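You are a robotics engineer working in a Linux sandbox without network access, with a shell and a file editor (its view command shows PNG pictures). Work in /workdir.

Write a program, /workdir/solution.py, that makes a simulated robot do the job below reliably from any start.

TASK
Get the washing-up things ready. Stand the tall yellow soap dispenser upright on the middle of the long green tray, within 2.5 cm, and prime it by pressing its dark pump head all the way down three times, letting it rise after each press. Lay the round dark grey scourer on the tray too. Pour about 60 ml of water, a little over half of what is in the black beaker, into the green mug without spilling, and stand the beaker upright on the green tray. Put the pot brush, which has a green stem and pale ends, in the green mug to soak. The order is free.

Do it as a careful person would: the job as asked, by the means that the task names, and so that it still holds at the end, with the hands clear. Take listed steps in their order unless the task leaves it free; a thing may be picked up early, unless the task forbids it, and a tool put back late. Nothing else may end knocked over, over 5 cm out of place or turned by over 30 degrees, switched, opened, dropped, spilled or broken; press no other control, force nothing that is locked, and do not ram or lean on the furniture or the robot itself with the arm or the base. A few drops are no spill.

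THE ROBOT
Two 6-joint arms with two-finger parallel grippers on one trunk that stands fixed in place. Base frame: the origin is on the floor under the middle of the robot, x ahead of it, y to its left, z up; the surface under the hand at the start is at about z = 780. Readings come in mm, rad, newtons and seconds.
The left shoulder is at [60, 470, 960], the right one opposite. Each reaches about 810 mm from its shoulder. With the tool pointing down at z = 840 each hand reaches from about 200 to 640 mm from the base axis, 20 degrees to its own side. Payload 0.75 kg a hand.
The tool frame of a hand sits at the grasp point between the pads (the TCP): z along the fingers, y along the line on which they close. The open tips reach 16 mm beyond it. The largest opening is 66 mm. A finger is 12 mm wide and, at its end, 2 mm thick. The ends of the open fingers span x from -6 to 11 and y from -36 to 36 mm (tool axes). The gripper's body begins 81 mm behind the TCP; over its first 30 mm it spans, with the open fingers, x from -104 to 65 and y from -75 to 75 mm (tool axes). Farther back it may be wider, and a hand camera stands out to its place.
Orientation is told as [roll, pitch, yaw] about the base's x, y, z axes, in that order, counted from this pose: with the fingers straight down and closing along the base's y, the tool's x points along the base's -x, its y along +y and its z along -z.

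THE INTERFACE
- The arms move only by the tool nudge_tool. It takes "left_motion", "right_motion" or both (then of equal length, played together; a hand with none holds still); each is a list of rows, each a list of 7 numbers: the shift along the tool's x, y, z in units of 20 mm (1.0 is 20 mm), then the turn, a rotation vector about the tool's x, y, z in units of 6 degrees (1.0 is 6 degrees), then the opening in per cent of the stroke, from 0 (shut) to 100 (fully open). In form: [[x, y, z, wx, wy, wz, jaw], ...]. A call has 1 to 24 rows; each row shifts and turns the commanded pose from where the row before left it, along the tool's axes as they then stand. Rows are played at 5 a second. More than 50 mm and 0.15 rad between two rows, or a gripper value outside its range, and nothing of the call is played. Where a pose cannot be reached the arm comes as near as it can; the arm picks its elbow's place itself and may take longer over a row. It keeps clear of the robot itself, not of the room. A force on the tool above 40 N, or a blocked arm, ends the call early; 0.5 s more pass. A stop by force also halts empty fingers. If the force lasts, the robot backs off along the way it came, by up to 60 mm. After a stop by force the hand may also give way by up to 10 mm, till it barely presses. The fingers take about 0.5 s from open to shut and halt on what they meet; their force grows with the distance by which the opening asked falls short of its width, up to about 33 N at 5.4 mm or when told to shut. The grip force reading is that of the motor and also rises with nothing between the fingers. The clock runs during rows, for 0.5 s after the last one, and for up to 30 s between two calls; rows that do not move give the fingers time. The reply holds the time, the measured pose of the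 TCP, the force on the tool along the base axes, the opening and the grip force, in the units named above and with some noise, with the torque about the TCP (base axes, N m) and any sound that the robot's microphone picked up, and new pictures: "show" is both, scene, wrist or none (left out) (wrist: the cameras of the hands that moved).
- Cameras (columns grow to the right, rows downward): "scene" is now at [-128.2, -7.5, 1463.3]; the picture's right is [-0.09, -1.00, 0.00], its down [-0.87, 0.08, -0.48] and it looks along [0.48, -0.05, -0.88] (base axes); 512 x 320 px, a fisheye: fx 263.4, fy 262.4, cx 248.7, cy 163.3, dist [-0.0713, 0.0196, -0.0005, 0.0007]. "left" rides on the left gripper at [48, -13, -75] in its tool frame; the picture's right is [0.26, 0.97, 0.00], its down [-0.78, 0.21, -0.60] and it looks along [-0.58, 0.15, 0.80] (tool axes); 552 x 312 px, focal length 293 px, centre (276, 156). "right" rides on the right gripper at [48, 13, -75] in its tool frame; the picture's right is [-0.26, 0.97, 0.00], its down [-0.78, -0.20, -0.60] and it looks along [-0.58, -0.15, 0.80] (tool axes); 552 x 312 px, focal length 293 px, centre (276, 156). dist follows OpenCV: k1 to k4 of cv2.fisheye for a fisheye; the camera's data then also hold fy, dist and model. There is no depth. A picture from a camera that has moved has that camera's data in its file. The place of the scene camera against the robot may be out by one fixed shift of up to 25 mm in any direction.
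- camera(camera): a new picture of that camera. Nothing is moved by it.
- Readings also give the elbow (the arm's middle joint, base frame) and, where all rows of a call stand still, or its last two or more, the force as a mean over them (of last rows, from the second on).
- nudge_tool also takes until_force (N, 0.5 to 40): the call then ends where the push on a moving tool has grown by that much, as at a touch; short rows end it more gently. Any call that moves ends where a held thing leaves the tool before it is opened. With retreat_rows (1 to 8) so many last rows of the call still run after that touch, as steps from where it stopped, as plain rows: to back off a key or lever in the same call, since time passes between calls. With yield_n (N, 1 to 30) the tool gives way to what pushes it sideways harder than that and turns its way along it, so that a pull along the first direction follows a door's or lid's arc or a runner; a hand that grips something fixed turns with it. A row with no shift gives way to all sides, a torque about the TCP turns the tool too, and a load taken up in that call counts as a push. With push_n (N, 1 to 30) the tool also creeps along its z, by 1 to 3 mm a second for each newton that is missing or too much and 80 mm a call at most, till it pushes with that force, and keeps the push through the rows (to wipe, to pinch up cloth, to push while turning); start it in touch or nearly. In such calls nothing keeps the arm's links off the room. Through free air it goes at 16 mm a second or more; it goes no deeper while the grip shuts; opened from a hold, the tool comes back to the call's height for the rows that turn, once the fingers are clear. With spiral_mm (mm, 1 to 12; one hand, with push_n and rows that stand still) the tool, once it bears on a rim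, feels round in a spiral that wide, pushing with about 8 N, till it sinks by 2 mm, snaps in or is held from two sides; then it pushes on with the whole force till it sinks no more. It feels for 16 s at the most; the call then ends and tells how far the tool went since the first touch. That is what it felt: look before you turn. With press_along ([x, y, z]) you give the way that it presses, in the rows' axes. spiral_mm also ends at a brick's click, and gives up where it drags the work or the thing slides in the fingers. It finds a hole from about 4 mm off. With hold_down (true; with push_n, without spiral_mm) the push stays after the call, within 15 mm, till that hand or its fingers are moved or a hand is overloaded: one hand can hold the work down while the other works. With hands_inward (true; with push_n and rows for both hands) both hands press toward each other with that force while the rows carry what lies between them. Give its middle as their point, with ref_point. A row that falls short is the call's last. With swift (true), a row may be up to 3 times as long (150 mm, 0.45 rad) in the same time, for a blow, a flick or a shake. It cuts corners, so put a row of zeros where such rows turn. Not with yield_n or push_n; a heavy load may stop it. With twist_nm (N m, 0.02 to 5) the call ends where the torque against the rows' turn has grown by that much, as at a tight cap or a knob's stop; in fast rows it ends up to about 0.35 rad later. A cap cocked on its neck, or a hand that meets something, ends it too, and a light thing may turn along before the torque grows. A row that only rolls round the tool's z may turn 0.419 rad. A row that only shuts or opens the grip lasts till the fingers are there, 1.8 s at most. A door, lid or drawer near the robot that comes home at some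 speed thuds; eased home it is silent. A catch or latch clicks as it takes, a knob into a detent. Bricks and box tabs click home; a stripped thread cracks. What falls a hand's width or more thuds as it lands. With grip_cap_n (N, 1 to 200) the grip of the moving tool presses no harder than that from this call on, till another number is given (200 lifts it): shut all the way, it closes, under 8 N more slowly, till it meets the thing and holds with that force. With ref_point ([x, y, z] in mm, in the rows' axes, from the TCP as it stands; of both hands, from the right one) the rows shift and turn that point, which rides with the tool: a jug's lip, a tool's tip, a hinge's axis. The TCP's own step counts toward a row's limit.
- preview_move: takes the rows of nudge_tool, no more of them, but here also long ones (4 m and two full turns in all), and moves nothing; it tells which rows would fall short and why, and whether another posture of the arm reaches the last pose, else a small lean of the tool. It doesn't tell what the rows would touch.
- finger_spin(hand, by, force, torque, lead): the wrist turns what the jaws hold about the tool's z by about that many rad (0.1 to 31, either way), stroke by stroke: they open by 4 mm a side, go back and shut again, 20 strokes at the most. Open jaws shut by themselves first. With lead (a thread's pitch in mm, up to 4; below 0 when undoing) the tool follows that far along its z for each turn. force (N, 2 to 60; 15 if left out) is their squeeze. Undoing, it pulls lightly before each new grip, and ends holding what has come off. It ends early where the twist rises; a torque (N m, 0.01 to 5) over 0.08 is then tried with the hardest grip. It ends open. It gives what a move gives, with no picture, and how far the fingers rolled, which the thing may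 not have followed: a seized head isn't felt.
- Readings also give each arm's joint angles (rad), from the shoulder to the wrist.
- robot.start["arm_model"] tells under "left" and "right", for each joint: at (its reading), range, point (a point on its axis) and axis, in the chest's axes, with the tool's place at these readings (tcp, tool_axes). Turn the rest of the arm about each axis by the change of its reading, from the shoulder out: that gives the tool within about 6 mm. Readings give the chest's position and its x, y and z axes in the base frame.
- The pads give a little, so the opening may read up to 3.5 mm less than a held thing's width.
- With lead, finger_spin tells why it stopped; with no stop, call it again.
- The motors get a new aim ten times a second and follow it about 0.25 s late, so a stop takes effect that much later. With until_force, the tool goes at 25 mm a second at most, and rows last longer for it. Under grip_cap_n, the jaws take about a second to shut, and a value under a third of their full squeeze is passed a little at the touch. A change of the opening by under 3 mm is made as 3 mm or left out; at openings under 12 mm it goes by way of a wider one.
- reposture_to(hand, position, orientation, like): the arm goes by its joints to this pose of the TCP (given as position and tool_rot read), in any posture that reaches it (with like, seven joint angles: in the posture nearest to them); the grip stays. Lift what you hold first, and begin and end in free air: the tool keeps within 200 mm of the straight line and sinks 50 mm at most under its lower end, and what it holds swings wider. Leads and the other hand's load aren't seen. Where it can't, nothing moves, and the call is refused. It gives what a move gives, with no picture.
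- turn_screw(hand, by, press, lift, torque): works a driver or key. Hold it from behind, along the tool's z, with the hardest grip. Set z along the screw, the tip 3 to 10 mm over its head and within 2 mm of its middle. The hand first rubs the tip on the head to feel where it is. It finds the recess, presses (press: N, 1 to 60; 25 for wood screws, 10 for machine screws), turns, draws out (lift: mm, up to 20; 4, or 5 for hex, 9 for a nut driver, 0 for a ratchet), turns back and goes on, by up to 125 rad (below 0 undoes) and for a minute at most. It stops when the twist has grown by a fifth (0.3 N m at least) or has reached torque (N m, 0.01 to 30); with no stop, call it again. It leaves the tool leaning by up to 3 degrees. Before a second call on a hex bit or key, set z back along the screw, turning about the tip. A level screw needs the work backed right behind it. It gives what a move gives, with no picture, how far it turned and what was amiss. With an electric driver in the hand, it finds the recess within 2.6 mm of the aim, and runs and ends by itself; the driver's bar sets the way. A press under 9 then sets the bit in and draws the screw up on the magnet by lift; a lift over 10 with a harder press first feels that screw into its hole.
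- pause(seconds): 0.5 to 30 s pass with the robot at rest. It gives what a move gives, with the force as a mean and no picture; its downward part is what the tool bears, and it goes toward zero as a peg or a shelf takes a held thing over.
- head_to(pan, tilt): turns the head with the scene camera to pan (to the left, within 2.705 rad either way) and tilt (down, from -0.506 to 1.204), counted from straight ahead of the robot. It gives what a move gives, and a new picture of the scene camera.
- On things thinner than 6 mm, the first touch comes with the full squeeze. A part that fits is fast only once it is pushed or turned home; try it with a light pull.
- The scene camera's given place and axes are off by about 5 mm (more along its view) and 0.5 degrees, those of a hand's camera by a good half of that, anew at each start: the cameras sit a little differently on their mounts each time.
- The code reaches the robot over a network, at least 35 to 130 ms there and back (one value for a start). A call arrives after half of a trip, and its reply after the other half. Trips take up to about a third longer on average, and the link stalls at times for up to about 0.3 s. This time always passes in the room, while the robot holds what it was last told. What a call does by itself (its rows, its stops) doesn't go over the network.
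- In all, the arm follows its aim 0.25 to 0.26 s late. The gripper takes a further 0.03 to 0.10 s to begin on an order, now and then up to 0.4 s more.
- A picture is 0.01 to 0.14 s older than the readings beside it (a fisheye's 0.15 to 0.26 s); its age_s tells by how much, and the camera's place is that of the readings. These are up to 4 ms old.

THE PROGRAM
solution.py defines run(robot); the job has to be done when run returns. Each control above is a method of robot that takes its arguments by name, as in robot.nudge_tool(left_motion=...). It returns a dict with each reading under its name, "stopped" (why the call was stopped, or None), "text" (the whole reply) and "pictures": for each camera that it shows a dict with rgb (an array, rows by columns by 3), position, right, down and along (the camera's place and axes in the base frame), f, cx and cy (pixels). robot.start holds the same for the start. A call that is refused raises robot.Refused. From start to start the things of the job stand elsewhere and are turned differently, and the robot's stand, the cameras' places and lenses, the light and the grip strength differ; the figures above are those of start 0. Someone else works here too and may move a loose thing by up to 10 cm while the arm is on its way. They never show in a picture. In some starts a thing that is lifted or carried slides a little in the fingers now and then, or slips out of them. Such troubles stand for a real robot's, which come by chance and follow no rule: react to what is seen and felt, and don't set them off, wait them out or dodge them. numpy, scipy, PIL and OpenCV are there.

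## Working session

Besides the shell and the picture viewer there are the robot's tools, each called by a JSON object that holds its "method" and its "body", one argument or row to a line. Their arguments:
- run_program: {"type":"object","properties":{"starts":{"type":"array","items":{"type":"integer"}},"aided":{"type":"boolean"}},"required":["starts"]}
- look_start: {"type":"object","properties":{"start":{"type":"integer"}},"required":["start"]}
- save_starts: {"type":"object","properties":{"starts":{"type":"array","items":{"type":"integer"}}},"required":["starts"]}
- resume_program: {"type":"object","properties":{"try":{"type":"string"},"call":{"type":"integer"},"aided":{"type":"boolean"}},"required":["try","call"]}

Start 0 reads:
t: 0.0
left_position: [266.9, 114.5, 1187.8]
left_tool_rot: [0.01, 0.005, 0.0]
left_force: [0.5, -1.6, 2.6]
left_torque: [0.02, 0.04, 0.0]
left_width: 66.0
left_grasp_force: 0.0
left_joint angles: [1.044, 0.384, 0.0, 0.579, 0.0, 2.192, 1.042]
left_elbow: [144.1, 325.0, 1216.1]
right_position: [300.6, -470.6, 1158.2]
right_tool_rot: [-0.002, 0.007, 0.0]
right_force: [0.9, -0.5, 0.4]
right_torque: [0.03, 0.09, -0.02]
right_width: 66.0
right_grasp_force: 0.0
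right_joint angles: [-0.002, -0.335, 0.0, 1.585, -0.002, 1.901, -0.003]
right_elbow: [18.0, -470.2, 1262.8]
chest position: [-0.0, -0.1, 960.0]
chest axes: [[1.0, 0.0, 0.0], [0.0, 1.0, 0.0], [0.0, 0.0, 1.0]]
head pan, tilt: [-0.094, 1.066]
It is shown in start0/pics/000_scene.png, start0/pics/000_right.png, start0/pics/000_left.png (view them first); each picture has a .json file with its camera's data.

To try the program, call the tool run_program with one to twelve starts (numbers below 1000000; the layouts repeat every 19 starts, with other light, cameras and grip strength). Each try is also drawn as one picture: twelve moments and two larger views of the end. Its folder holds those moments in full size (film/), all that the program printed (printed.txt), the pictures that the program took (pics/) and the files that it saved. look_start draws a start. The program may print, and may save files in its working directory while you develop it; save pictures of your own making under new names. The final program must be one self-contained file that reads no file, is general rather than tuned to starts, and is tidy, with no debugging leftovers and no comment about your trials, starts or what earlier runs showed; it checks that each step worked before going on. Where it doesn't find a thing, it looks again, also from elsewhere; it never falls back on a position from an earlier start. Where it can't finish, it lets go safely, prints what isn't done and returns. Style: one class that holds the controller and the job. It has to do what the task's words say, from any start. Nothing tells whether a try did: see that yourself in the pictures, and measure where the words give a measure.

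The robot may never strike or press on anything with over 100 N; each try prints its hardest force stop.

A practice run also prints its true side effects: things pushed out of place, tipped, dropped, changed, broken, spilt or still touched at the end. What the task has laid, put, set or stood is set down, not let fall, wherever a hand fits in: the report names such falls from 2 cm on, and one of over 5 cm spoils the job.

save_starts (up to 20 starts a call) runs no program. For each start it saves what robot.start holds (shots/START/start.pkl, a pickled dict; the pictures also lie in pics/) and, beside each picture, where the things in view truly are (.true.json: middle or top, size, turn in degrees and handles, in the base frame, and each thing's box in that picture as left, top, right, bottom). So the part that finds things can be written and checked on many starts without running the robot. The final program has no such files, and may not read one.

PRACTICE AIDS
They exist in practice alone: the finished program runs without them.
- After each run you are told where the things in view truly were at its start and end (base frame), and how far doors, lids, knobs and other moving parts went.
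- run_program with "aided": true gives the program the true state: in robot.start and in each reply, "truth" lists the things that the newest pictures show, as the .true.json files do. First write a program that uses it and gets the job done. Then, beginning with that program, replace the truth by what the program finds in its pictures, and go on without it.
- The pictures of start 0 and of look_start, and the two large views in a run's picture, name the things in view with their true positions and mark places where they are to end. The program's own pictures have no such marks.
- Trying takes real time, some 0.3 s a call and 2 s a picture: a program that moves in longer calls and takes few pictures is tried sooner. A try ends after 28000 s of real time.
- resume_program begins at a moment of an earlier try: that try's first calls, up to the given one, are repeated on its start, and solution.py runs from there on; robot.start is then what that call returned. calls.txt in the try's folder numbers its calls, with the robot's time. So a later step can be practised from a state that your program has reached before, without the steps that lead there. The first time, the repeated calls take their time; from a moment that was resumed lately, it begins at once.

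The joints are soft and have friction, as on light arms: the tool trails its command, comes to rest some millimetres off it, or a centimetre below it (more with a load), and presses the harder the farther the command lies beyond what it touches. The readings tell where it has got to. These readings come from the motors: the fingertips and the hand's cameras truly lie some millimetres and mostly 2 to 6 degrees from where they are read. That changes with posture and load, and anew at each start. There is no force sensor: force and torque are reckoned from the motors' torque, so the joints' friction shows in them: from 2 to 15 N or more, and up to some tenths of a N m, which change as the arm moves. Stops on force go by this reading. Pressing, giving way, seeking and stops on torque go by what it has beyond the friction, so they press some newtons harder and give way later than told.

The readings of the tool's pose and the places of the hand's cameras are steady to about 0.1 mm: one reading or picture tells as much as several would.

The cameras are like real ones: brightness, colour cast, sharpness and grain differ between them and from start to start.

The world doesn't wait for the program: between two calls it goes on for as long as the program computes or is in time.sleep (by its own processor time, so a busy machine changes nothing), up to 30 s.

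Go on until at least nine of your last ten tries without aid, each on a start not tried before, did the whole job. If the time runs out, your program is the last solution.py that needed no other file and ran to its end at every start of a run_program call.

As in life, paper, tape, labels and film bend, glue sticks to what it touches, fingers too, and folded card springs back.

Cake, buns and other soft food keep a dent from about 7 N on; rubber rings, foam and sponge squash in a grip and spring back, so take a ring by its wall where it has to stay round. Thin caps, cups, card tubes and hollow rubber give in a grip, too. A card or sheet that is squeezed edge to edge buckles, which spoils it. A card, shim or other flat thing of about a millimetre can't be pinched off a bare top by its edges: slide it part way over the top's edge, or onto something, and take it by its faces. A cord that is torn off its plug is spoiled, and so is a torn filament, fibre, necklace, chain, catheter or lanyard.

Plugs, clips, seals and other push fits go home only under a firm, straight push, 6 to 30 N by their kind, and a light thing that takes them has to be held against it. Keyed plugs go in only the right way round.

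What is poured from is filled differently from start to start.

```bash
cd /workdir; ls -laR . | head -50; cat start0/pics/*.json; nproc; free -g; python3 -c "import cv2, numpy, scipy; print(cv2.__version__, numpy.__version__, scipy.__version__)"; pip list 2>/dev/null
```

```text
.:
total 16
drwxr-xr-x  4 agent agent 4096 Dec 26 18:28 .
drwxr-xr-x 22 root  root  4096 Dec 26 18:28 ..
drwxr-xr-x  2 agent agent 4096 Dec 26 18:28 pics
drwxr-xr-x  3 agent agent 4096 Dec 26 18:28 start0

./pics:
total 8
drwxr-xr-x 2 agent agent 4096 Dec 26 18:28 .
drwxr-xr-x 4 agent agent 4096 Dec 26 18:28 ..

./start0:
total 12
drwxr-xr-x 3 agent agent 4096 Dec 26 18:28 .
drwxr-xr-x 4 agent agent 4096 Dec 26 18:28 ..
drwxr-xr-x 2 agent agent 4096 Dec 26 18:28 pics

./start0/pics:
total 740
drwxr-xr-x 2 agent agent   4096 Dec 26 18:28 .
drwxr-xr-x 3 agent agent   4096 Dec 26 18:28 ..
-rw-r--r-- 1 agent agent    194 Jan  1  1970 000_left.json
-rw-r--r-- 1 agent agent 223227 Jan  1  1970 000_left.png
-rw-r--r-- 1 agent agent    196 Jan  1  1970 000_right.json
-rw-r--r-- 1 agent agent 252977 Jan  1  1970 000_right.png
-rw-r--r-- 1 agent agent    274 Jan  1  1970 000_scene.json
-rw-r--r-- 1 agent agent 255273 Jan  1  1970 000_scene.png
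{"position": [218.3, 101.8, 1262.3], "right": [-0.2557, 0.9667, 0.0104], "down": [0.7791, 0.1997, 0.5943], "along": [0.5724, 0.16, -0.8042], "f": 292.9, "cx": 276.0, "cy": 156.0, "age_s": 0.084}{"position": [252.6, -458.8, 1231.7], "right": [0.2556, 0.9668, -0.0051], "down": [0.78, -0.2031, 0.5918], "along": [0.5711, -0.1552, -0.806], "f": 292.9, "cx": 276.0, "cy": 156.0, "age_s": 0.065}{"position": [-128.2, -7.5, 1463.3], "right": [-0.0937, -0.9956, 0.0], "down": [-0.8716, 0.0821, -0.4834], "along": [0.4812, -0.0453, -0.8754], "f": 263.4, "cx": 248.7, "cy": 163.3, "fy": 262.4, "dist": [-0.0713, 0.0196, -0.0005, 0.0007], "model": "fisheye", "age_s": 0.174}2
               total        used        free      shared  buff/cache   available
Mem:               3           0           3           0           0           3
Swap:              0           0           0
4.12.0 2.3.5 1.16.1
```

View /workdir/start0/pics/000_scene.png

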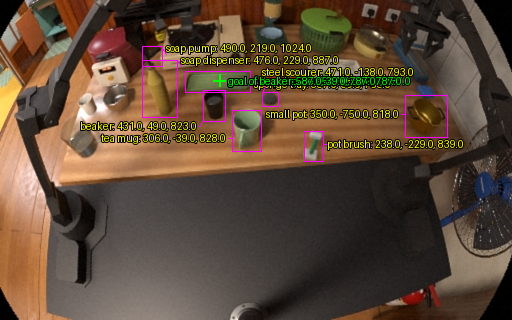

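View /workdir/start0/pics/000_right.png

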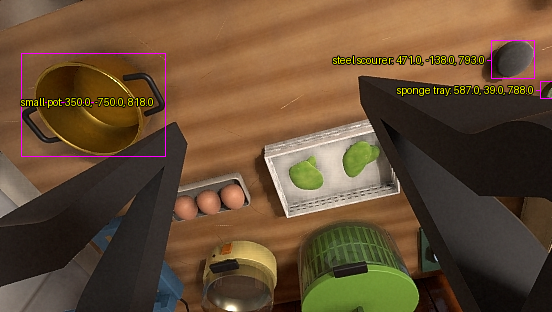

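View /workdir/start0/pics/000_left.png

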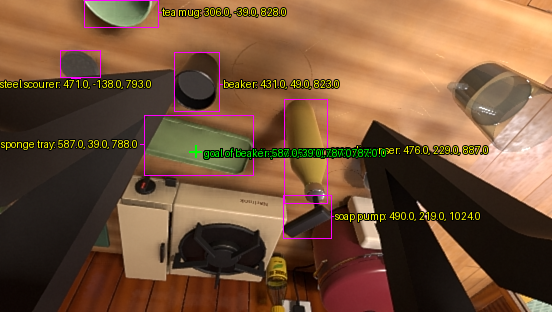

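{"method": "save_starts", "body": {
  "starts": [0,1,2,3,4,5,6,7,8,9,10,11,12,13,14,15,16,17,18]
}}

```text
shots/0: start.pkl, pics/000_scene.true.json, pics/000_right.true.json, pics/000_left.true.json
shots/1: start.pkl, pics/000_scene.true.json, pics/000_right.true.json, pics/000_left.true.json
shots/2: start.pkl, pics/000_scene.true.json, pics/000_right.true.json, pics/000_left.true.json
shots/3: start.pkl, pics/000_scene.true.json, pics/000_right.true.json, pics/000_left.true.json
shots/4: start.pkl, pics/000_scene.true.json, pics/000_right.true.json, pics/000_left.true.json
shots/5: start.pkl, pics/000_scene.true.json, pics/000_right.true.json, pics/000_left.true.json
shots/6: start.pkl, pics/000_scene.true.json, pics/000_right.true.json, pics/000_left.true.json
shots/7: start.pkl, pics/000_scene.true.json, pics/000_right.true.json, pics/000_left.true.json
shots/8: start.pkl, pics/000_scene.true.json, pics/000_right.true.json, pics/000_left.true.json
shots/9: start.pkl, pics/000_scene.true.json, pics/000_right.true.json, pics/000_left.true.json
shots/10: start.pkl, pics/000_scene.true.json, pics/000_right.true.json, pics/000_left.true.json
shots/11: start.pkl, pics/000_scene.true.json, pics/000_right.true.json, pics/000_left.true.json
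shots/12: start.pkl, pics/000_scene.true.json, pics/000_right.true.json, pics/000_left.true.json
shots/13: start.pkl, pics/000_scene.true.json, pics/000_right.true.json, pics/000_left.true.json
shots/14: start.pkl, pics/000_scene.true.json, pics/000_right.true.json, pics/000_left.true.json
shots/15: start.pkl, pics/000_scene.true.json, pics/000_right.true.json, pics/000_left.true.json
shots/16: start.pkl, pics/000_scene.true.json, pics/000_right.true.json, pics/000_left.true.json
shots/17: start.pkl, pics/000_scene.true.json, pics/000_right.true.json, pics/000_left.true.json
shots/18: start.pkl, pics/000_scene.true.json, pics/000_right.true.json, pics/000_left.true.json
```

```bash
cd /workdir; ls shots/0 shots/0/pics; cat shots/0/pics/*.true.json; python3 -c "
import pickle
s=pickle.load(open('shots/0/start.pkl','rb'))
for k,v in s.items():
    if k=='pictures':
        for c,p in v.items(): print(c,{a:(b if a!='rgb' else b.shape) for a,b in p.items()})
    else: print(repr(k),repr(v))
"
```

```text
shots/0:
pics
start.pkl

shots/0/pics:
000_left.json
000_left.png
000_left.true.json
000_right.json
000_right.png
000_right.true.json
000_scene.json
000_scene.png
000_scene.true.json
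{"time_s": 0.0, "things": [{"name": "soap dispenser", "centre": [476.0, 229.0, 887.0], "size": [56.0, 56.0, 215.0], "yaw": 54.0, "tilt": 0, "foot_top_z": [780.0, 995.0], "box": [284, 99, 327, 203]}, {"name": "sponge tray", "centre": [587.0, 39.0, 788.0], "size": [240.0, 95.0, 16.0], "yaw": -96.0, "tilt": 0, "foot_top_z": [780.0, 796.0], "box": [144, 115, 253, 175]}, {"name": "soap pump", "centre": [490.0, 219.0, 1024.0], "handles": [[476.0, 229.0, 1031.0]], "moves": "slides", "axis": [0.0, 0.0, -1.0], "now": -0.0, "shut_open": [0.0, 14.0], "box": [283, 195, 331, 238]}, {"name": "steel scourer", "centre": [471.0, -138.0, 793.0], "size": [55.0, 55.0, 26.0], "yaw": 129.0, "tilt": 0, "foot_top_z": [780.0, 806.0], "box": [60, 50, 100, 77]}, {"name": "beaker", "centre": [431.0, 49.0, 823.0], "size": [64.0, 61.0, 85.0], "yaw": -144.0, "tilt": 0, "foot_top_z": [780.0, 865.0], "box": [174, 52, 219, 111]}, {"name": "tea mug", "centre": [306.0, -39.0, 828.0], "size": [110.0, 76.0, 95.0], "yaw": 158.0, "tilt": 0, "foot_top_z": [780.0, 875.0], "box": [84, 0, 158, 27]}, {"name": "pot brush", "centre": [238.0, -229.0, 839.0], "size": [42.0, 32.0, 118.0], "yaw": -111.0, "tilt": 0, "foot_top_z": [780.0, 898.0]}, {"name": "small pot", "centre": [350.0, -750.0, 818.0], "size": [215.0, 140.0, 75.0], "yaw": -90.0, "tilt": 0, "foot_top_z": [780.0, 855.0], "handles": [[350.0, -650.0, 846.0], [350.0, -850.0, 846.0]]}]}{"time_s": 0.0, "things": [{"name": "soap dispenser", "centre": [476.0, 229.0, 887.0], "size": [56.0, 56.0, 215.0], "yaw": 54.0, "tilt": 0, "foot_top_z": [780.0, 995.0]}, {"name": "sponge tray", "centre": [587.0, 39.0, 788.0], "size": [240.0, 95.0, 16.0], "yaw": -96.0, "tilt": 0, "foot_top_z": [780.0, 796.0], "box": [540, 81, 552, 98]}, {"name": "soap pump", "centre": [490.0, 219.0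, 1024.0], "handles": [[476.0, 229.0, 1031.0]], "moves": "slides", "axis": [0.0, 0.0, -1.0], "now": -0.0, "shut_open": [0.0, 14.0]}, {"name": "steel scourer", "centre": [471.0, -138.0, 793.0], "size": [55.0, 55.0, 26.0], "yaw": 129.0, "tilt": 0, "foot_top_z": [780.0, 806.0], "box": [491, 40, 534, 78]}, {"name": "beaker", "centre": [431.0, 49.0, 823.0], "size": [64.0, 61.0, 85.0], "yaw": -144.0, "tilt": 0, "foot_top_z": [780.0, 865.0]}, {"name": "tea mug", "centre": [306.0, -39.0, 828.0], "size": [110.0, 76.0, 95.0], "yaw": 158.0, "tilt": 0, "foot_top_z": [780.0, 875.0]}, {"name": "pot brush", "centre": [238.0, -229.0, 839.0], "size": [42.0, 32.0, 118.0], "yaw": -111.0, "tilt": 0, "foot_top_z": [780.0, 898.0]}, {"name": "small pot", "centre": [350.0, -750.0, 818.0], "size": [215.0, 140.0, 75.0], "yaw": -90.0, "tilt": 0, "foot_top_z": [780.0, 855.0], "handles": [[350.0, -650.0, 846.0], [350.0, -850.0, 846.0]], "box": [21, 53, 165, 156]}]}{"time_s": 0.0, "things": [{"name": "soap dispenser", "centre": [476.0, 229.0, 887.0], "size": [56.0, 56.0, 215.0], "yaw": 54.0, "tilt": 0, "foot_top_z": [780.0, 995.0], "box": [142, 60, 177, 117]}, {"name": "sponge tray", "centre": [587.0, 39.0, 788.0], "size": [240.0, 95.0, 16.0], "yaw": -96.0, "tilt": 0, "foot_top_z": [780.0, 796.0], "box": [185, 71, 250, 92]}, {"name": "soap pump", "centre": [490.0, 219.0, 1024.0], "handles": [[476.0, 229.0, 1031.0]], "moves": "slides", "axis": [0.0, 0.0, -1.0], "now": -0.0, "shut_open": [0.0, 14.0], "box": [142, 46, 162, 66]}, {"name": "steel scourer", "centre": [471.0, -138.0, 793.0], "size": [55.0, 55.0, 26.0], "yaw": 129.0, "tilt": 0, "foot_top_z": [780.0, 806.0], "box": [262, 92, 278, 106]}, {"name": "beaker", "centre": [431.0, 49.0, 823.0], "size": [64.0, 61.0, 85.0], "yaw": -144.0, "tilt": 0, "foot_top_z":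 [780.0, 865.0], "box": [203, 90, 225, 121]}, {"name": "tea mug", "centre": [306.0, -39.0, 828.0], "size": [110.0, 76.0, 95.0], "yaw": 158.0, "tilt": 0, "foot_top_z": [780.0, 875.0], "box": [232, 110, 261, 151]}, {"name": "pot brush", "centre": [238.0, -229.0, 839.0], "size": [42.0, 32.0, 118.0], "yaw": -111.0, "tilt": 0, "foot_top_z": [780.0, 898.0], "box": [304, 131, 323, 161]}, {"name": "small pot", "centre": [350.0, -750.0, 818.0], "size": [215.0, 140.0, 75.0], "yaw": -90.0, "tilt": 0, "foot_top_z": [780.0, 855.0], "handles": [[350.0, -650.0, 846.0], [350.0, -850.0, 846.0]], "box": [405, 95, 447, 137]}]}'stopped' None
'text' 't: 0.0\nleft_position: [266.9, 114.5, 1187.8]\nleft_tool_rot: [0.01, 0.005, 0.0]\nleft_force: [0.5, -1.6, 2.6]\nleft_torque: [0.02, 0.04, 0.0]\nleft_width: 66.0\nleft_grasp_force: 0.0\nleft_joint angles: [1.044, 0.384, 0.0, 0.579, 0.0, 2.192, 1.042]\nleft_elbow: [144.1, 325.0, 1216.1]\nright_position: [300.6, -470.6, 1158.2]\nright_tool_rot: [-0.002, 0.007, 0.0]\nright_force: [0.9, -0.5, 0.4]\nright_torque: [0.03, 0.09, -0.02]\nright_width: 66.0\nright_grasp_force: 0.0\nright_joint angles: [-0.002, -0.335, 0.0, 1.585, -0.002, 1.901, -0.003]\nright_elbow: [18.0, -470.2, 1262.8]\nchest position: [-0.0, -0.1, 960.0]\nchest axes: [[1.0, 0.0, 0.0], [0.0, 1.0, 0.0], [0.0, 0.0, 1.0]]\nhead pan, tilt: [-0.094, 1.066]'
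't' 0.0
'left_position' [266.9, 114.5, 1187.8]
'left_tool_rot' [0.01, 0.005, 0.0]
'left_force' [0.5, -1.6, 2.6]
'left_torque' [0.02, 0.04, 0.0]
'left_width' 66.0
'left_grasp_force' 0.0
'left_joint angles' [1.044, 0.384, 0.0, 0.579, 0.0, 2.192, 1.042]
'left_elbow' [144.1, 325.0, 1216.1]
'right_position' [300.6, -470.6, 1158.2]
'right_tool_rot' [-0.002, 0.007, 0.0]
'right_force' [0.9, -0.5, 0.4]
'right_torque' [0.03, 0.09, -0.02]
'right_width' 66.0
'right_grasp_force' 0.0
'right_joint angles' [-0.002, -0.335, 0.0, 1.585, -0.002, 1.901, -0.003]
'right_elbow' [18.0, -470.2, 1262.8]
'chest position' [-0.0, -0.1, 960.0]
'chest axes' [[1.0, 0.0, 0.0], [0.0, 1.0, 0.0], [0.0, 0.0, 1.0]]
'head pan, tilt' [-0.094, 1.066]
scene {'position': array([-128.2,   -7.5, 1463.3]), 'right': array([-0.0937, -0.9956,  0.    ]), 'down': array([-0.8716,  0.0821, -0.4834]), 'along': array([ 0.4812, -0.0453, -0.8754]), 'f': 263.4, 'cx': 248.7, 'cy': 163.3, 'fy': 262.4, 'dist': array([-0.0713,  0.0196, -0.0005,  0.0007]), 'model': 'fisheye', 'age_s': 0.174, 'rgb': (320, 512, 3)}
right {'position': array([ 252.6, -458.8, 1231.7]), 'right': array([ 0.2556,  0.9668, -0.0051]), 'down': array([ 0.78  , -0.2031,  0.5918]), 'along': array([ 0.5711, -0.1552, -0.806 ]), 'f': 292.9, 'cx': 276.0, 'cy': 156.0, 'age_s': 0.065, 'rgb': (312, 552, 3)}
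left {'position': array([ 218.3,  101.8, 1262.3]), 'right': array([-0.2557,  0.9667,  0.0104]), 'down': array([0.7791, 0.1997, 0.5943]), 'along': array([ 0.5724,  0.16  , -0.8042]), 'f': 292.9, 'cx': 276.0, 'cy': 156.0, 'age_s': 0.084, 'rgb': (312, 552, 3)}
'arm_model' {'left': {'at': [1.04336, 0.3838, 0.0, 0.57875, -0.00017, 2.19126, 1.04231], 'range': [[-3.05433, 3.05433], [-1.81514, 1.22173], [0.0, 0.0], [0.03491, 3.10669], [-3.05433, 3.05433], [-1.8326, 2.19911], [-3.05433, 3.05433]], 'point': [[60.0, 470.0, -48.1], [60.0, 470.0, 0.0], [60.0, 470.0, 0.0], [144.3, 325.2, 255.9], [226.9, 183.4, 370.2], [268.2, 112.5, 427.3], [267.6, 113.6, 322.6]], 'axis': [[0.0, 0.0, -1.0], [0.8641, 0.5033, 0.0], [0.0, 0.0, 0.0], [0.8641, 0.5033, 0.0], [-0.413, 0.7092, -0.5714], [0.8641, 0.5034, 0.0002], [0.006, -0.0107, 0.9999]], 'slides': [False, False, False, False, False, False, False], 'tcp': [267.1, 114.6, 227.6], 'tool_axes': [[-1.0, 0.0002, 0.0052], [0.0003, 0.9999, 0.0107], [-0.0052, 0.0107, -0.9999]]}, 'right': {'at': [-0.00122, -0.33528, 0.0, 1.58406, -0.00227, 1.90031, -0.00314], 'range': [[-3.05433, 3.05433], [-1.81514, 1.22173], [0.0, 0.0], [0.03491, 3.10669], [-3.05433, 3.05433], [-1.8326, 2.19911], [-3.05433, 3.05433]], 'point': [[60.0, -470.0, -48.0], [60.0, -470.0, 0.0], [60.0, -470.0, 0.0], [17.5, -469.9, 302.9], [207.2, -470.2, 366.2], [302.1, -470.3, 397.8], [301.3, -470.5, 293.1]], 'axis': [[0.0, 0.0, 1.0], [0.0012, 1.0, 0.0], [0.0, 0.0, 0.0], [0.0012, 1.0, 0.0], [0.9486, -0.0011, 0.3165], [0.0019, 1.0, -0.0022], [-0.0074, -0.0022, -1.0]], 'slides': [False, False, False, False, False, False, False], 'tcp': [300.7, -470.7, 198.1], 'tool_axes': [[-1.0, -0.0004, 0.0066], [-0.0004, 1.0, -0.0022], [-0.0066, -0.0022, -1.0]]}}
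```

```bash
cd /workdir; cat > summ.py <<'E'
import pickle, json
for i in range(19):
    s=pickle.load(open(f'shots/{i}/start.pkl','rb'))
    T={}
    for c in ['scene','left','right']:
        for t in json.load(open(f'shots/{i}/pics/000_{c}.true.json'))['things']:
            T.setdefault(t['name'],t)
    print('---',i,'L',s['left_position'],s['left_tool_rot'],'R',s['right_position'],s['right_tool_rot'],'head',s['head pan, tilt'],s['pictures']['scene']['position'], s['chest position'])
    for n,t in T.items():
        print('   ',n,t['centre'],t.get('size'),t.get('yaw'),t.get('foot_top_z'),t.get('handles',''), t.get('shut_open',''))
E
python3 summ.py
python3 -c "
import cv2,numpy as np
ims=[cv2.imread(f'shots/{i}/pics/000_scene.png') for i in range(19)]+[np.zeros((320,512,3),np.uint8)]
for k in range(4):
    sub=ims[k*6:k*6+6]
    while len(sub)<6: sub.append(ims[-1])
    cv2.imwrite(f'm{k}.png',cv2.resize(np.vstack([np.hstack(sub[j*2:j*2+2]) for j in range(3)]),None,fx=1.6,fy=1.6,interpolation=cv2.INTER_CUBIC))
"
```

```text
--- 0 L [266.9, 114.5, 1187.8] [0.01, 0.005, 0.0] R [300.6, -470.6, 1158.2] [-0.002, 0.007, 0.0] head [-0.094, 1.066] [-128.2   -7.5 1463.3] [-0.0, -0.1, 960.0]
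    soap dispenser [476.0, 229.0, 887.0] [56.0, 56.0, 215.0] 54.0 [780.0, 995.0]  
    sponge tray [587.0, 39.0, 788.0] [240.0, 95.0, 16.0] -96.0 [780.0, 796.0]  
    soap pump [490.0, 219.0, 1024.0] None None None [[476.0, 229.0, 1031.0]] [0.0, 14.0]
    steel scourer [471.0, -138.0, 793.0] [55.0, 55.0, 26.0] 129.0 [780.0, 806.0]  
    beaker [431.0, 49.0, 823.0] [64.0, 61.0, 85.0] -144.0 [780.0, 865.0]  
    tea mug [306.0, -39.0, 828.0] [110.0, 76.0, 95.0] 158.0 [780.0, 875.0]  
    pot brush [238.0, -229.0, 839.0] [42.0, 32.0, 118.0] -111.0 [780.0, 898.0]  
    small pot [350.0, -750.0, 818.0] [215.0, 140.0, 75.0] -90.0 [780.0, 855.0] [[350.0, -650.0, 846.0], [350.0, -850.0, 846.0]] 
--- 1 L [254.6, 140.0, 1188.3] [0.011, 0.005, -0.002] R [300.6, -470.1, 1158.1] [0.002, 0.007, -0.004] head [-0.099, 0.454] [ -90.   -11.7 1525.6] [0.1, -0.1, 960.1]
    soap dispenser [534.0, 292.0, 887.0] [56.0, 56.0, 215.0] -13.0 [780.0, 995.0]  
    sponge tray [613.0, 61.0, 788.0] [240.0, 95.0, 16.0] 80.0 [780.0, 796.0]  
    soap pump [530.0, 275.0, 1024.0] None None None [[534.0, 292.0, 1031.0]] [0.0, 14.0]
    steel scourer [538.0, -259.0, 793.0] [55.0, 55.0, 26.0] 155.0 [780.0, 806.0]  
    beaker [483.0, 196.0, 823.0] [64.0, 61.0, 85.0] -26.0 [780.0, 865.0]  
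    tea mug [390.0, 22.0, 828.0] [110.0, 76.0, 95.0] 136.0 [780.0, 875.0]  
    pot brush [412.0, -193.0, 839.0] [42.0, 32.0, 118.0] 36.0 [780.0, 898.0]  
    floor fan vanes [62.0, -736.0, 990.0] None None None  [0.0, 180.0]
--- 2 L [300.4, 470.2, 1158.3] [0.0, 0.005, 0.002] R [300.3, -469.8, 1158.0] [0.0, 0.007, 0.002] head [-0.173, 1.183] [-140.2  -11.7 1454.6] [-0.1, -0.1, 960.0]
    soap dispenser [421.0, 154.0, 887.0] [56.0, 56.0, 215.0] 80.0 [780.0, 995.0]  
    sponge tray [550.0, -9.0, 788.0] [240.0, 95.0, 16.0] 86.0 [780.0, 796.0]  
    soap pump [438.0, 151.0, 1024.0] None None None [[421.0, 154.0, 1031.0]] [0.0, 14.0]
    steel scourer [463.0, -291.0, 793.0] [55.0, 55.0, 26.0] 89.0 [780.0, 806.0]  
    beaker [410.0, 256.0, 823.0] [64.0, 61.0, 85.0] -70.0 [780.0, 865.0]  
    tea mug [319.0, 13.0, 828.0] [110.0, 76.0, 95.0] -152.0 [780.0, 875.0]  
    pot brush [394.0, -124.0, 839.0] [42.0, 32.0, 118.0] 177.0 [780.0, 898.0]  
    water jug [350.0, 460.0, 845.0] [145.0, 99.0, 130.0] -90.0 [780.0, 910.0] [[350.0, 395.0, 855.0]] 
    rice measure [540.0, 520.0, 815.0] [66.0, 63.0, 70.0] -90.0 [780.0, 850.0]  
    steel rice bowl [545.0, 385.0, 808.0] [106.0, 101.0, 55.0] -90.0 [780.0, 835.0]  
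--- 3 L [305.1, 180.2, 1188.8] [0.007, 0.007, -0.002] R [300.6, -469.7, 1158.4] [0.002, 0.007, 0.0] head [0.449, 1.143] [-142.2   31.2 1457.5] [0.1, -0.1, 960.1]
    soap dispenser [565.0, 284.0, 887.0] [56.0, 56.0, 215.0] 19.0 [780.0, 995.0]  
    sponge tray [630.0, 60.0, 788.0] [240.0, 95.0, 16.0] 79.0 [780.0, 796.0]  
    soap pump [571.0, 268.0, 1024.0] None None None [[565.0, 284.0, 1031.0]] [0.0, 14.0]
    steel scourer [490.0, -185.0, 793.0] [55.0, 55.0, 26.0] -165.0 [780.0, 806.0]  
    beaker [348.0, 230.0, 823.0] [64.0, 61.0, 85.0] -21.0 [780.0, 865.0]  
    tea mug [334.0, 21.0, 828.0] [110.0, 76.0, 95.0] 146.0 [780.0, 875.0]  
    pot brush [304.0, -181.0, 839.0] [42.0, 32.0, 118.0] -110.0 [780.0, 898.0]  
    floor fan vanes [12.0, -686.0, 990.0] None None None  [0.0, 180.0]
    small pot [400.0, -700.0, 818.0] [215.0, 140.0, 75.0] -90.0 [780.0, 855.0] [[400.0, -600.0, 846.0], [400.0, -800.0, 846.0]] 
--- 4 L [260.3, 129.0, 1188.6] [0.009, 0.005, 0.0] R [300.7, -469.8, 1158.2] [0.002, 0.005, -0.002] head [-0.112, 1.119] [-133.3   -8.3 1459.3] [-0.1, -0.1, 959.9]
    soap dispenser [534.0, 330.0, 887.0] [56.0, 56.0, 215.0] -63.0 [780.0, 995.0]  
    sponge tray [635.0, 58.0, 788.0] [240.0, 95.0, 16.0] 76.0 [780.0, 796.0]  
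    soap pump [518.0, 322.0, 1024.0] None None None [[534.0, 330.0, 1031.0]] [0.0, 14.0]
    steel scourer [533.0, -248.0, 793.0] [55.0, 55.0, 26.0] -135.0 [780.0, 806.0]  
    beaker [376.0, 106.0, 823.0] [64.0, 61.0, 85.0] -91.0 [780.0, 865.0]  
    tea mug [449.0, -15.0, 828.0] [110.0, 76.0, 95.0] -159.0 [780.0, 875.0]  
    pot brush [459.0, -135.0, 839.0] [42.0, 32.0, 118.0] 164.0 [780.0, 898.0]  
    floor fan vanes [12.0, -736.0, 990.0] None None None  [0.0, 180.0]
--- 5 L [300.6, 469.7, 1186.1] [0.002, 0.005, 0.002] R [300.2, -188.3, 1188.2] [-0.009, 0.005, 0.0] head [0.197, 1.107] [-133.1   14.7 1460.2] [-0.1, 0.0, 960.1]
    soap dispenser [403.0, 175.0, 887.0] [56.0, 56.0, 215.0] 6.0 [780.0, 995.0]  
    sponge tray [554.0, -5.0, 788.0] [240.0, 95.0, 16.0] 95.0 [780.0, 796.0]  
    soap pump [405.0, 158.0, 1024.0] None None None [[403.0, 175.0, 1031.0]] [0.0, 14.0]
    steel scourer [486.0, -334.0, 793.0] [55.0, 55.0, 26.0] -69.0 [780.0, 806.0]  
    beaker [414.0, 62.0, 823.0] [64.0, 61.0, 85.0] -56.0 [780.0, 865.0]  
    tea mug [292.0, -113.0, 828.0] [110.0, 76.0, 95.0] -59.0 [780.0, 875.0]  
    pot brush [391.0, -152.0, 839.0] [42.0, 32.0, 118.0] -151.0 [780.0, 898.0]  
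    water jug [350.0, 410.0, 845.0] [145.0, 99.0, 130.0] -90.0 [780.0, 910.0] [[350.0, 345.0, 855.0]] 
    rice measure [540.0, 470.0, 815.0] [66.0, 63.0, 70.0] -90.0 [780.0, 850.0]  
--- 6 L [264.7, 119.0, 1187.9] [0.009, 0.007, -0.002] R [300.3, -470.2, 1158.4] [-0.002, 0.007, 0.003] head [0.431, 0.92] [-123.7   38.3 1475.8] [0.0, 0.0, 960.1]
    soap dispenser [538.0, 203.0, 887.0] [56.0, 56.0, 215.0] 102.0 [780.0, 995.0]  
    sponge tray [604.0, -16.0, 788.0] [240.0, 95.0, 16.0] -122.0 [780.0, 796.0]  
    soap pump [555.0, 207.0, 1024.0] None None None [[538.0, 203.0, 1031.0]] [0.0, 14.0]
    steel scourer [515.0, -206.0, 793.0] [55.0, 55.0, 26.0] -158.0 [780.0, 806.0]  
    beaker [305.0, 133.0, 823.0] [64.0, 61.0, 85.0] -55.0 [780.0, 865.0]  
    tea mug [415.0, 42.0, 828.0] [110.0, 76.0, 95.0] -74.0 [780.0, 875.0]  
    pot brush [403.0, -257.0, 839.0] [42.0, 32.0, 118.0] 153.0 [780.0, 898.0]  
--- 7 L [300.3, 470.4, 1185.4] [0.002, 0.007, 0.002] R [288.1, -206.5, 1189.0] [-0.007, 0.005, 0.001] head [-0.021, 0.881] [-112.3   -2.  1479.5] [-0.0, -0.0, 960.0]
    soap dispenser [364.0, 129.0, 887.0] [56.0, 56.0, 215.0] 9.0 [780.0, 995.0]  
    sponge tray [588.0, -122.0, 788.0] [240.0, 95.0, 16.0] -80.0 [780.0, 796.0]  
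    soap pump [367.0, 112.0, 1024.0] None None None [[364.0, 129.0, 1031.0]] [0.0, 14.0]
    steel scourer [391.0, -460.0, 793.0] [55.0, 55.0, 26.0] -166.0 [780.0, 806.0]  
    beaker [358.0, -63.0, 823.0] [64.0, 61.0, 85.0] -65.0 [780.0, 865.0]  
    tea mug [315.0, -167.0, 828.0] [110.0, 76.0, 95.0] 166.0 [780.0, 875.0]  
    pot brush [321.0, -351.0, 839.0] [42.0, 32.0, 118.0] -102.0 [780.0, 898.0]  
    water jug [350.0, 310.0, 845.0] [145.0, 99.0, 130.0] -90.0 [780.0, 910.0] [[350.0, 245.0, 855.0]] 
--- 8 L [278.9, 219.5, 1188.8] [0.009, 0.007, 0.0] R [300.5, -469.9, 1158.7] [0.002, 0.005, -0.003] head [0.031, 0.874] [-111.8    3.1 1480.1] [0.0, -0.1, 960.1]
    soap dispenser [418.0, 378.0, 887.0] [56.0, 56.0, 215.0] -47.0 [780.0, 995.0]  
    sponge tray [628.0, 132.0, 788.0] [240.0, 95.0, 16.0] -86.0 [780.0, 796.0]  
    soap pump [405.0, 366.0, 1024.0] None None None [[418.0, 378.0, 1031.0]] [0.0, 14.0]
    steel scourer [487.0, -113.0, 793.0] [55.0, 55.0, 26.0] -65.0 [780.0, 806.0]  
    beaker [385.0, 280.0, 823.0] [64.0, 61.0, 85.0] 114.0 [780.0, 865.0]  
    tea mug [381.0, 84.0, 828.0] [110.0, 76.0, 95.0] -94.0 [780.0, 875.0]  
    pot brush [426.0, -223.0, 839.0] [42.0, 32.0, 118.0] -56.0 [780.0, 898.0]  
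    floor fan vanes [12.0, -686.0, 990.0] None None None  [0.0, 180.0]
    small pot [400.0, -700.0, 818.0] [215.0, 140.0, 75.0] -90.0 [780.0, 855.0] [[400.0, -600.0, 846.0], [400.0, -800.0, 846.0]] 
--- 9 L [296.3, 195.2, 1188.5] [0.009, 0.005, 0.0] R [300.4, -470.0, 1159.0] [0.002, 0.004, -0.004] head [-0.105, 0.819] [-108.3  -10.4 1485.5] [0.1, -0.0, 960.1]
    soap dispenser [450.0, 287.0, 887.0] [56.0, 56.0, 215.0] -157.0 [780.0, 995.0]  
    sponge tray [600.0, 66.0, 788.0] [240.0, 95.0, 16.0] 105.0 [780.0, 796.0]  
    soap pump [443.0, 303.0, 1024.0] None None None [[450.0, 287.0, 1031.0]] [0.0, 14.0]
    steel scourer [379.0, -231.0, 793.0] [55.0, 55.0, 26.0] -148.0 [780.0, 806.0]  
    beaker [412.0, 132.0, 823.0] [64.0, 61.0, 85.0] 15.0 [780.0, 865.0]  
    tea mug [299.0, 84.0, 828.0] [110.0, 76.0, 95.0] 81.0 [780.0, 875.0]  
    pot brush [352.0, -43.0, 839.0] [42.0, 32.0, 118.0] 71.0 [780.0, 898.0]  
    small pot [350.0, -750.0, 818.0] [215.0, 140.0, 75.0] -90.0 [780.0, 855.0] [[350.0, -650.0, 846.0], [350.0, -850.0, 846.0]] 
--- 10 L [301.1, 470.2, 1183.3] [0.0, 0.009, -0.002] R [259.8, -130.2, 1188.3] [-0.007, 0.007, 0.0] head [-0.452, 0.819] [-117.8  -43.3 1485.5] [-0.1, 0.1, 959.9]
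    soap dispenser [497.0, 68.0, 887.0] [56.0, 56.0, 215.0] -95.0 [780.0, 995.0]  
    sponge tray [605.0, -39.0, 788.0] [240.0, 95.0, 16.0] 99.0 [780.0, 796.0]  
    soap pump [480.0, 70.0, 1024.0] None None None [[497.0, 68.0, 1031.0]] [0.0, 14.0]
    steel scourer [478.0, -216.0, 793.0] [55.0, 55.0, 26.0] 74.0 [780.0, 806.0]  
    beaker [324.0, 103.0, 823.0] [64.0, 61.0, 85.0] -50.0 [780.0, 865.0]  
    tea mug [409.0, -58.0, 828.0] [110.0, 76.0, 95.0] -11.0 [780.0, 875.0]  
    pot brush [291.0, -201.0, 839.0] [42.0, 32.0, 118.0] 134.0 [780.0, 898.0]  
    water jug [350.0, 410.0, 845.0] [145.0, 99.0, 130.0] -90.0 [780.0, 910.0] [[350.0, 345.0, 855.0]] 
    rice measure [540.0, 470.0, 815.0] [66.0, 63.0, 70.0] -90.0 [780.0, 850.0]  
--- 11 L [300.6, 470.0, 1187.1] [0.002, 0.005, -0.004] R [254.5, -139.6, 1188.5] [-0.01, 0.005, 0.002] head [-0.319, 0.813] [-112.4  -31.3 1486. ] [-0.0, 0.2, 960.0]
    soap dispenser [573.0, 164.0, 887.0] [56.0, 56.0, 215.0] -92.0 [780.0, 995.0]  
    sponge tray [623.0, -52.0, 788.0] [240.0, 95.0, 16.0] 83.0 [780.0, 796.0]  
    soap pump [556.0, 164.0, 1024.0] None None None [[573.0, 164.0, 1031.0]] [0.0, 14.0]
    steel scourer [467.0, -350.0, 793.0] [55.0, 55.0, 26.0] 74.0 [780.0, 806.0]  
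    beaker [392.0, 73.0, 823.0] [64.0, 61.0, 85.0] -120.0 [780.0, 865.0]  
    tea mug [363.0, -190.0, 828.0] [110.0, 76.0, 95.0] -124.0 [780.0, 875.0]  
    pot brush [372.0, -386.0, 839.0] [42.0, 32.0, 118.0] 174.0 [780.0, 898.0]  
    water jug [400.0, 409.0, 845.0] [145.0, 99.0, 130.0] -90.0 [780.0, 910.0] [[400.0, 345.0, 855.0]] 
--- 12 L [268.2, 112.7, 1186.5] [0.009, 0.003, 0.002] R [300.8, -470.4, 1158.3] [-0.002, 0.007, 0.002] head [-0.33, 0.654] [-103.7  -35.4 1502.6] [-0.1, 0.0, 959.9]
    soap dispenser [434.0, 283.0, 887.0] [56.0, 56.0, 215.0] 130.0 [780.0, 995.0]  
    sponge tray [639.0, 58.0, 788.0] [240.0, 95.0, 16.0] -82.0 [780.0, 796.0]  
    soap pump [447.0, 294.0, 1024.0] None None None [[434.0, 283.0, 1031.0]] [0.0, 14.0]
    steel scourer [508.0, -302.0, 793.0] [55.0, 55.0, 26.0] -176.0 [780.0, 806.0]  
    beaker [448.0, 190.0, 823.0] [64.0, 61.0, 85.0] -97.0 [780.0, 865.0]  
    tea mug [399.0, -39.0, 828.0] [110.0, 76.0, 95.0] -136.0 [780.0, 875.0]  
    pot brush [325.0, -240.0, 839.0] [42.0, 32.0, 118.0] -60.0 [780.0, 898.0]  
--- 13 L [299.2, 190.8, 1188.9] [0.007, 0.005, 0.0] R [300.5, -469.9, 1158.3] [0.0, 0.005, 0.002] head [-0.272, 0.801] [-110.1  -27.  1487.3] [0.0, -0.1, 960.2]
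    soap dispenser [518.0, 232.0, 887.0] [56.0, 56.0, 215.0] -137.0 [780.0, 995.0]  
    sponge tray [581.0, 19.0, 788.0] [240.0, 95.0, 16.0] -104.0 [780.0, 796.0]  
    soap pump [506.0, 245.0, 1024.0] None None None [[518.0, 232.0, 1031.0]] [0.0, 14.0]
    steel scourer [355.0, -93.0, 793.0] [55.0, 55.0, 26.0] -85.0 [780.0, 806.0]  
    beaker [395.0, 254.0, 823.0] [64.0, 61.0, 85.0] -168.0 [780.0, 865.0]  
    tea mug [390.0, 34.0, 828.0] [110.0, 76.0, 95.0] 103.0 [780.0, 875.0]  
    pot brush [387.0, -260.0, 839.0] [42.0, 32.0, 118.0] 106.0 [780.0, 898.0]  
    small pot [350.0, -750.0, 818.0] [215.0, 140.0, 75.0] -90.0 [780.0, 855.0] [[350.0, -650.0, 846.0], [350.0, -850.0, 846.0]] 
--- 14 L [300.5, 469.7, 1184.9] [0.0, 0.007, 0.002] R [297.2, -192.9, 1188.7] [-0.007, 0.005, 0.0] head [0.253, 1.1] [-133.3   19.1 1460.8] [0.1, -0.1, 960.1]
    soap dispenser [445.0, 168.0, 887.0] [56.0, 56.0, 215.0] 162.0 [780.0, 995.0]  
    sponge tray [594.0, -17.0, 788.0] [240.0, 95.0, 16.0] -69.0 [780.0, 796.0]  
    soap pump [450.0, 184.0, 1024.0] None None None [[445.0, 168.0, 1031.0]] [0.0, 14.0]
    steel scourer [477.0, -363.0, 793.0] [55.0, 55.0, 26.0] 121.0 [780.0, 806.0]  
    beaker [377.0, 61.0, 823.0] [64.0, 61.0, 85.0] -41.0 [780.0, 865.0]  
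    tea mug [406.0, -93.0, 828.0] [110.0, 76.0, 95.0] -71.0 [780.0, 875.0]  
    pot brush [295.0, -188.0, 839.0] [42.0, 32.0, 118.0] 66.0 [780.0, 898.0]  
    water jug [400.0, 410.0, 845.0] [145.0, 99.0, 130.0] -90.0 [780.0, 910.0] [[400.0, 345.0, 855.0]] 
--- 15 L [257.9, 133.4, 1188.5] [0.009, 0.005, 0.0] R [300.5, -469.9, 1158.0] [0.0, 0.007, -0.002] head [0.229, 0.651] [-100.4   24.8 1503.1] [-0.1, -0.0, 959.9]
    soap dispenser [528.0, 331.0, 887.0] [56.0, 56.0, 215.0] -101.0 [780.0, 995.0]  
    sponge tray [608.0, 22.0, 788.0] [240.0, 95.0, 16.0] -75.0 [780.0, 796.0]  
    soap pump [511.0, 334.0, 1024.0] None None None [[528.0, 331.0, 1031.0]] [0.0, 14.0]
    steel scourer [528.0, -202.0, 793.0] [55.0, 55.0, 26.0] 24.0 [780.0, 806.0]  
    beaker [400.0, 95.0, 823.0] [64.0, 61.0, 85.0] -150.0 [780.0, 865.0]  
    tea mug [422.0, -26.0, 828.0] [110.0, 76.0, 95.0] -95.0 [780.0, 875.0]  
    pot brush [363.0, -130.0, 839.0] [42.0, 32.0, 118.0] -74.0 [780.0, 898.0]  
    floor fan vanes [12.0, -736.0, 990.0] None None None  [0.0, 180.0]
--- 16 L [300.6, 469.3, 1157.9] [0.0, 0.007, 0.0] R [300.4, -470.3, 1158.4] [-0.002, 0.005, 0.002] head [0.016, 0.841] [-109.3    1.6 1483.4] [0.1, -0.2, 960.0]
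    soap dispenser [488.0, 276.0, 887.0] [56.0, 56.0, 215.0] -60.0 [780.0, 995.0]  
    sponge tray [534.0, 25.0, 788.0] [240.0, 95.0, 16.0] -118.0 [780.0, 796.0]  
    soap pump [473.0, 267.0, 1024.0] None None None [[488.0, 276.0, 1031.0]] [0.0, 14.0]
    steel scourer [465.0, -319.0, 793.0] [55.0, 55.0, 26.0] -103.0 [780.0, 806.0]  
    beaker [370.0, 154.0, 823.0] [64.0, 61.0, 85.0] 103.0 [780.0, 865.0]  
    tea mug [344.0, 0.0, 828.0] [110.0, 76.0, 95.0] -107.0 [780.0, 875.0]  
    pot brush [386.0, -209.0, 839.0] [42.0, 32.0, 118.0] -37.0 [780.0, 898.0]  
    water jug [350.0, 460.0, 845.0] [145.0, 99.0, 130.0] -90.0 [780.0, 910.0] [[350.0, 395.0, 855.0]] 
    rice measure [540.0, 520.0, 815.0] [66.0, 63.0, 70.0] -90.0 [780.0, 850.0]  
    steel rice bowl [545.0, 385.0, 808.0] [106.0, 101.0, 55.0] -90.0 [780.0, 835.0]  
--- 17 L [258.6, 131.5, 1187.8] [0.009, 0.007, -0.002] R [257.1, -135.2, 1188.4] [-0.007, 0.007, 0.002] head [0.063, 0.702] [-100.6    6.8 1497.5] [0.1, 0.0, 960.0]
    soap dispenser [543.0, 267.0, 887.0] [56.0, 56.0, 215.0] 36.0 [780.0, 995.0]  
    sponge tray [601.0, 18.0, 788.0] [240.0, 95.0, 16.0] -74.0 [780.0, 796.0]  
    soap pump [553.0, 253.0, 1024.0] None None None [[543.0, 267.0, 1031.0]] [0.0, 14.0]
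    steel scourer [479.0, -250.0, 793.0] [55.0, 55.0, 26.0] 84.0 [780.0, 806.0]  
    beaker [326.0, 77.0, 823.0] [64.0, 61.0, 85.0] -94.0 [780.0, 865.0]  
    tea mug [338.0, -89.0, 828.0] [110.0, 76.0, 95.0] 168.0 [780.0, 875.0]  
    pot brush [396.0, -325.0, 839.0] [42.0, 32.0, 118.0] 108.0 [780.0, 898.0]  
--- 18 L [264.5, 120.0, 1188.5] [0.009, 0.005, 0.0] R [300.5, -470.2, 1157.9] [0.0, 0.007, 0.002] head [0.394, 0.513] [-100.3   44.5 1518.6] [0.1, 0.2, 960.0]
    soap dispenser [428.0, 267.0, 887.0] [56.0, 56.0, 215.0] -37.0 [780.0, 995.0]  
    sponge tray [597.0, 23.0, 788.0] [240.0, 95.0, 16.0] 107.0 [780.0, 796.0]  
    soap pump [417.0, 253.0, 1024.0] None None None [[428.0, 267.0, 1031.0]] [0.0, 14.0]
    steel scourer [479.0, -219.0, 793.0] [55.0, 55.0, 26.0] 1.0 [780.0, 806.0]  
    beaker [316.0, 43.0, 823.0] [64.0, 61.0, 85.0] -27.0 [780.0, 865.0]  
    tea mug [432.0, -30.0, 828.0] [110.0, 76.0, 95.0] -91.0 [780.0, 875.0]  
    pot brush [552.0, -208.0, 839.0] [42.0, 32.0, 118.0] 66.0 [780.0, 898.0]  
```

View /workdir/m0.png

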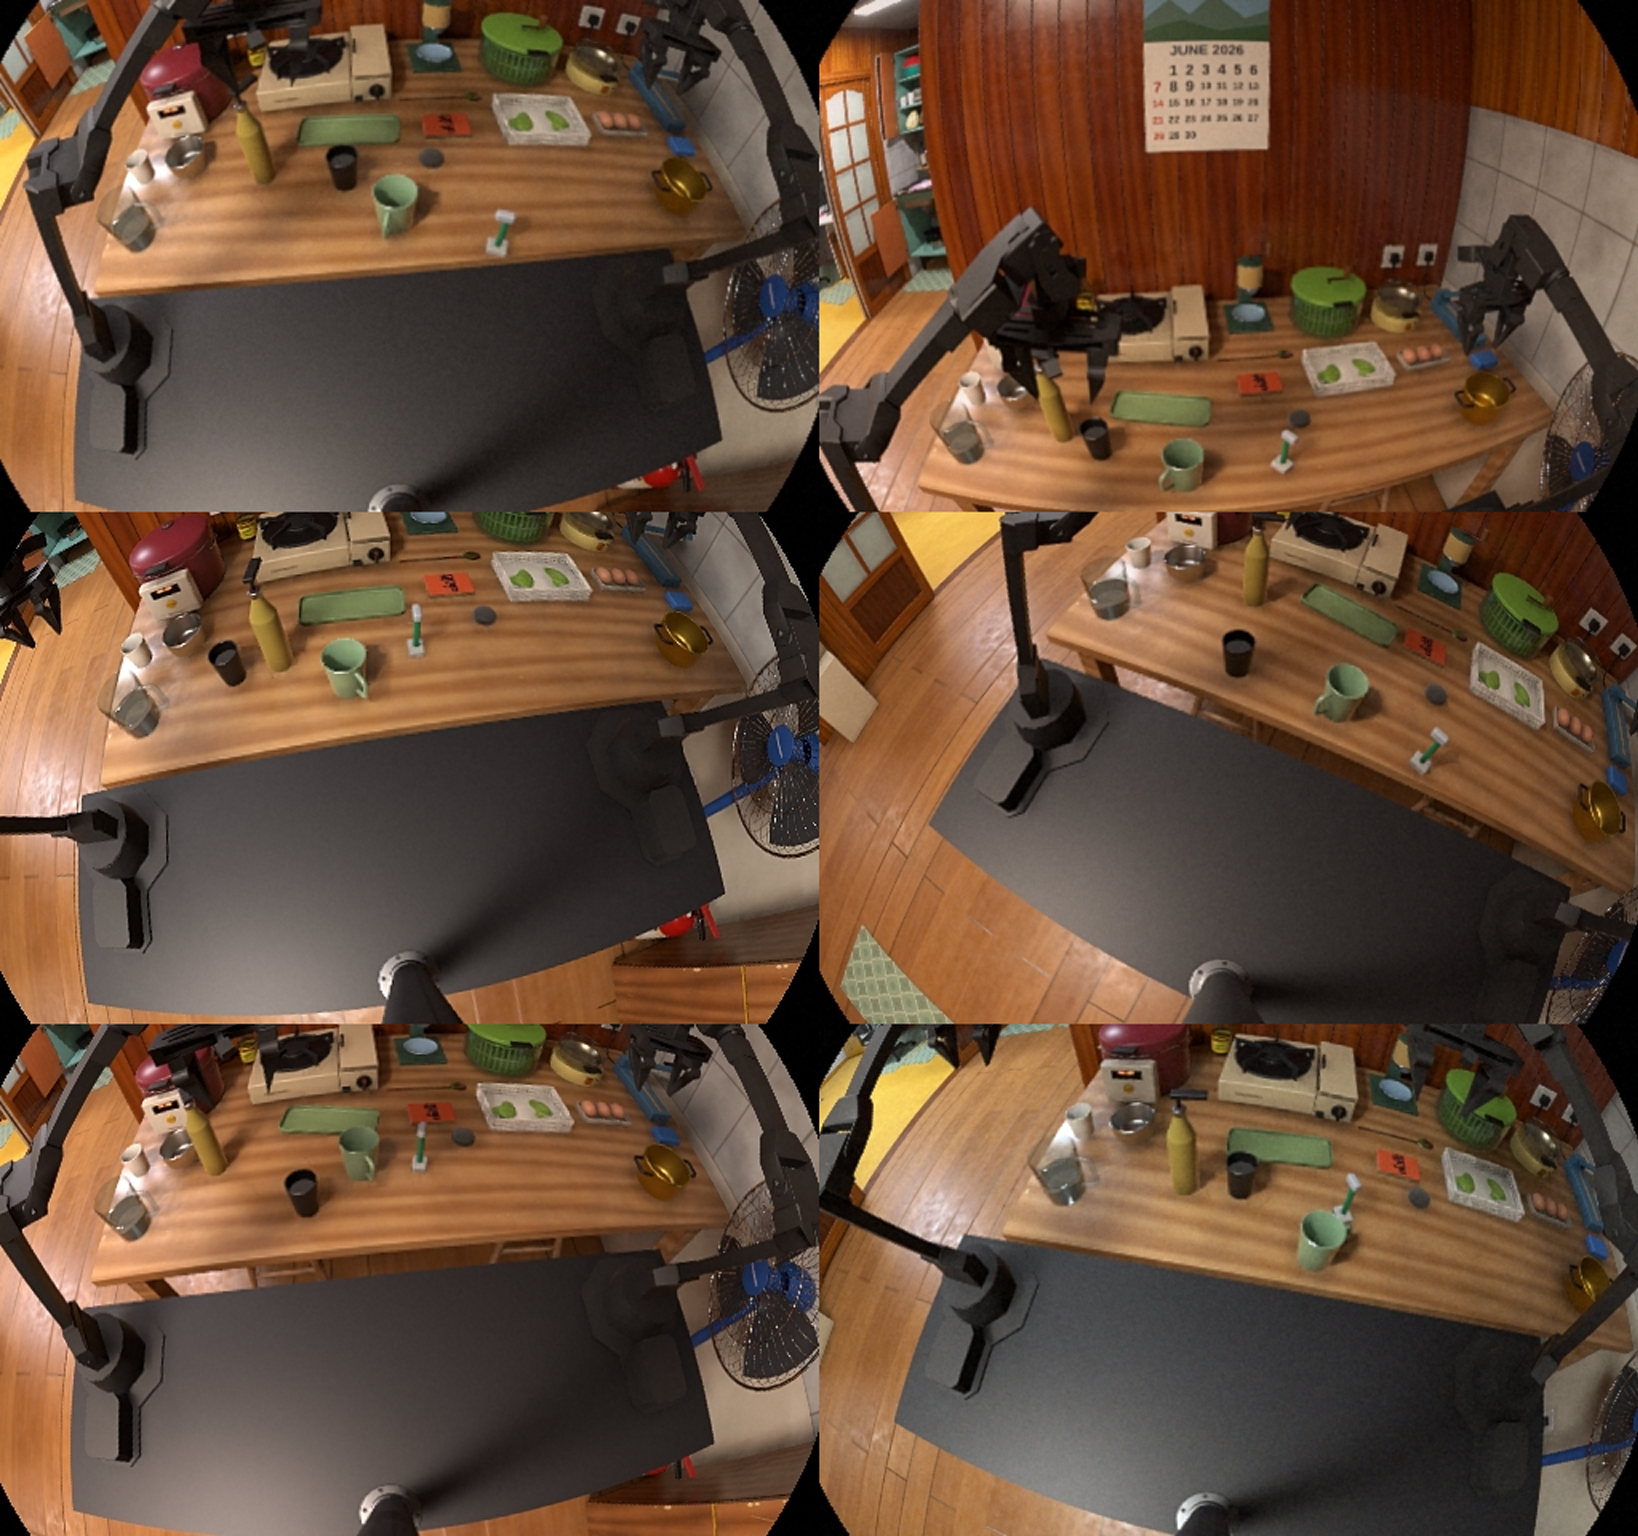

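```bash
cd /workdir; python3 -c "
import cv2,numpy as np
ims=[cv2.imread(f'shots/{i}/pics/000_{c}.png') for i,c in [(0,'left'),(1,'left'),(3,'left'),(5,'right'),(10,'right'),(17,'right')]]
cv2.imwrite('m0.png',cv2.resize(np.vstack([np.hstack(ims[j*2:j*2+2]) for j in range(3)]),None,fx=1.7,fy=1.7,interpolation=cv2.INTER_CUBIC))
"
```

```text
(no output)
```

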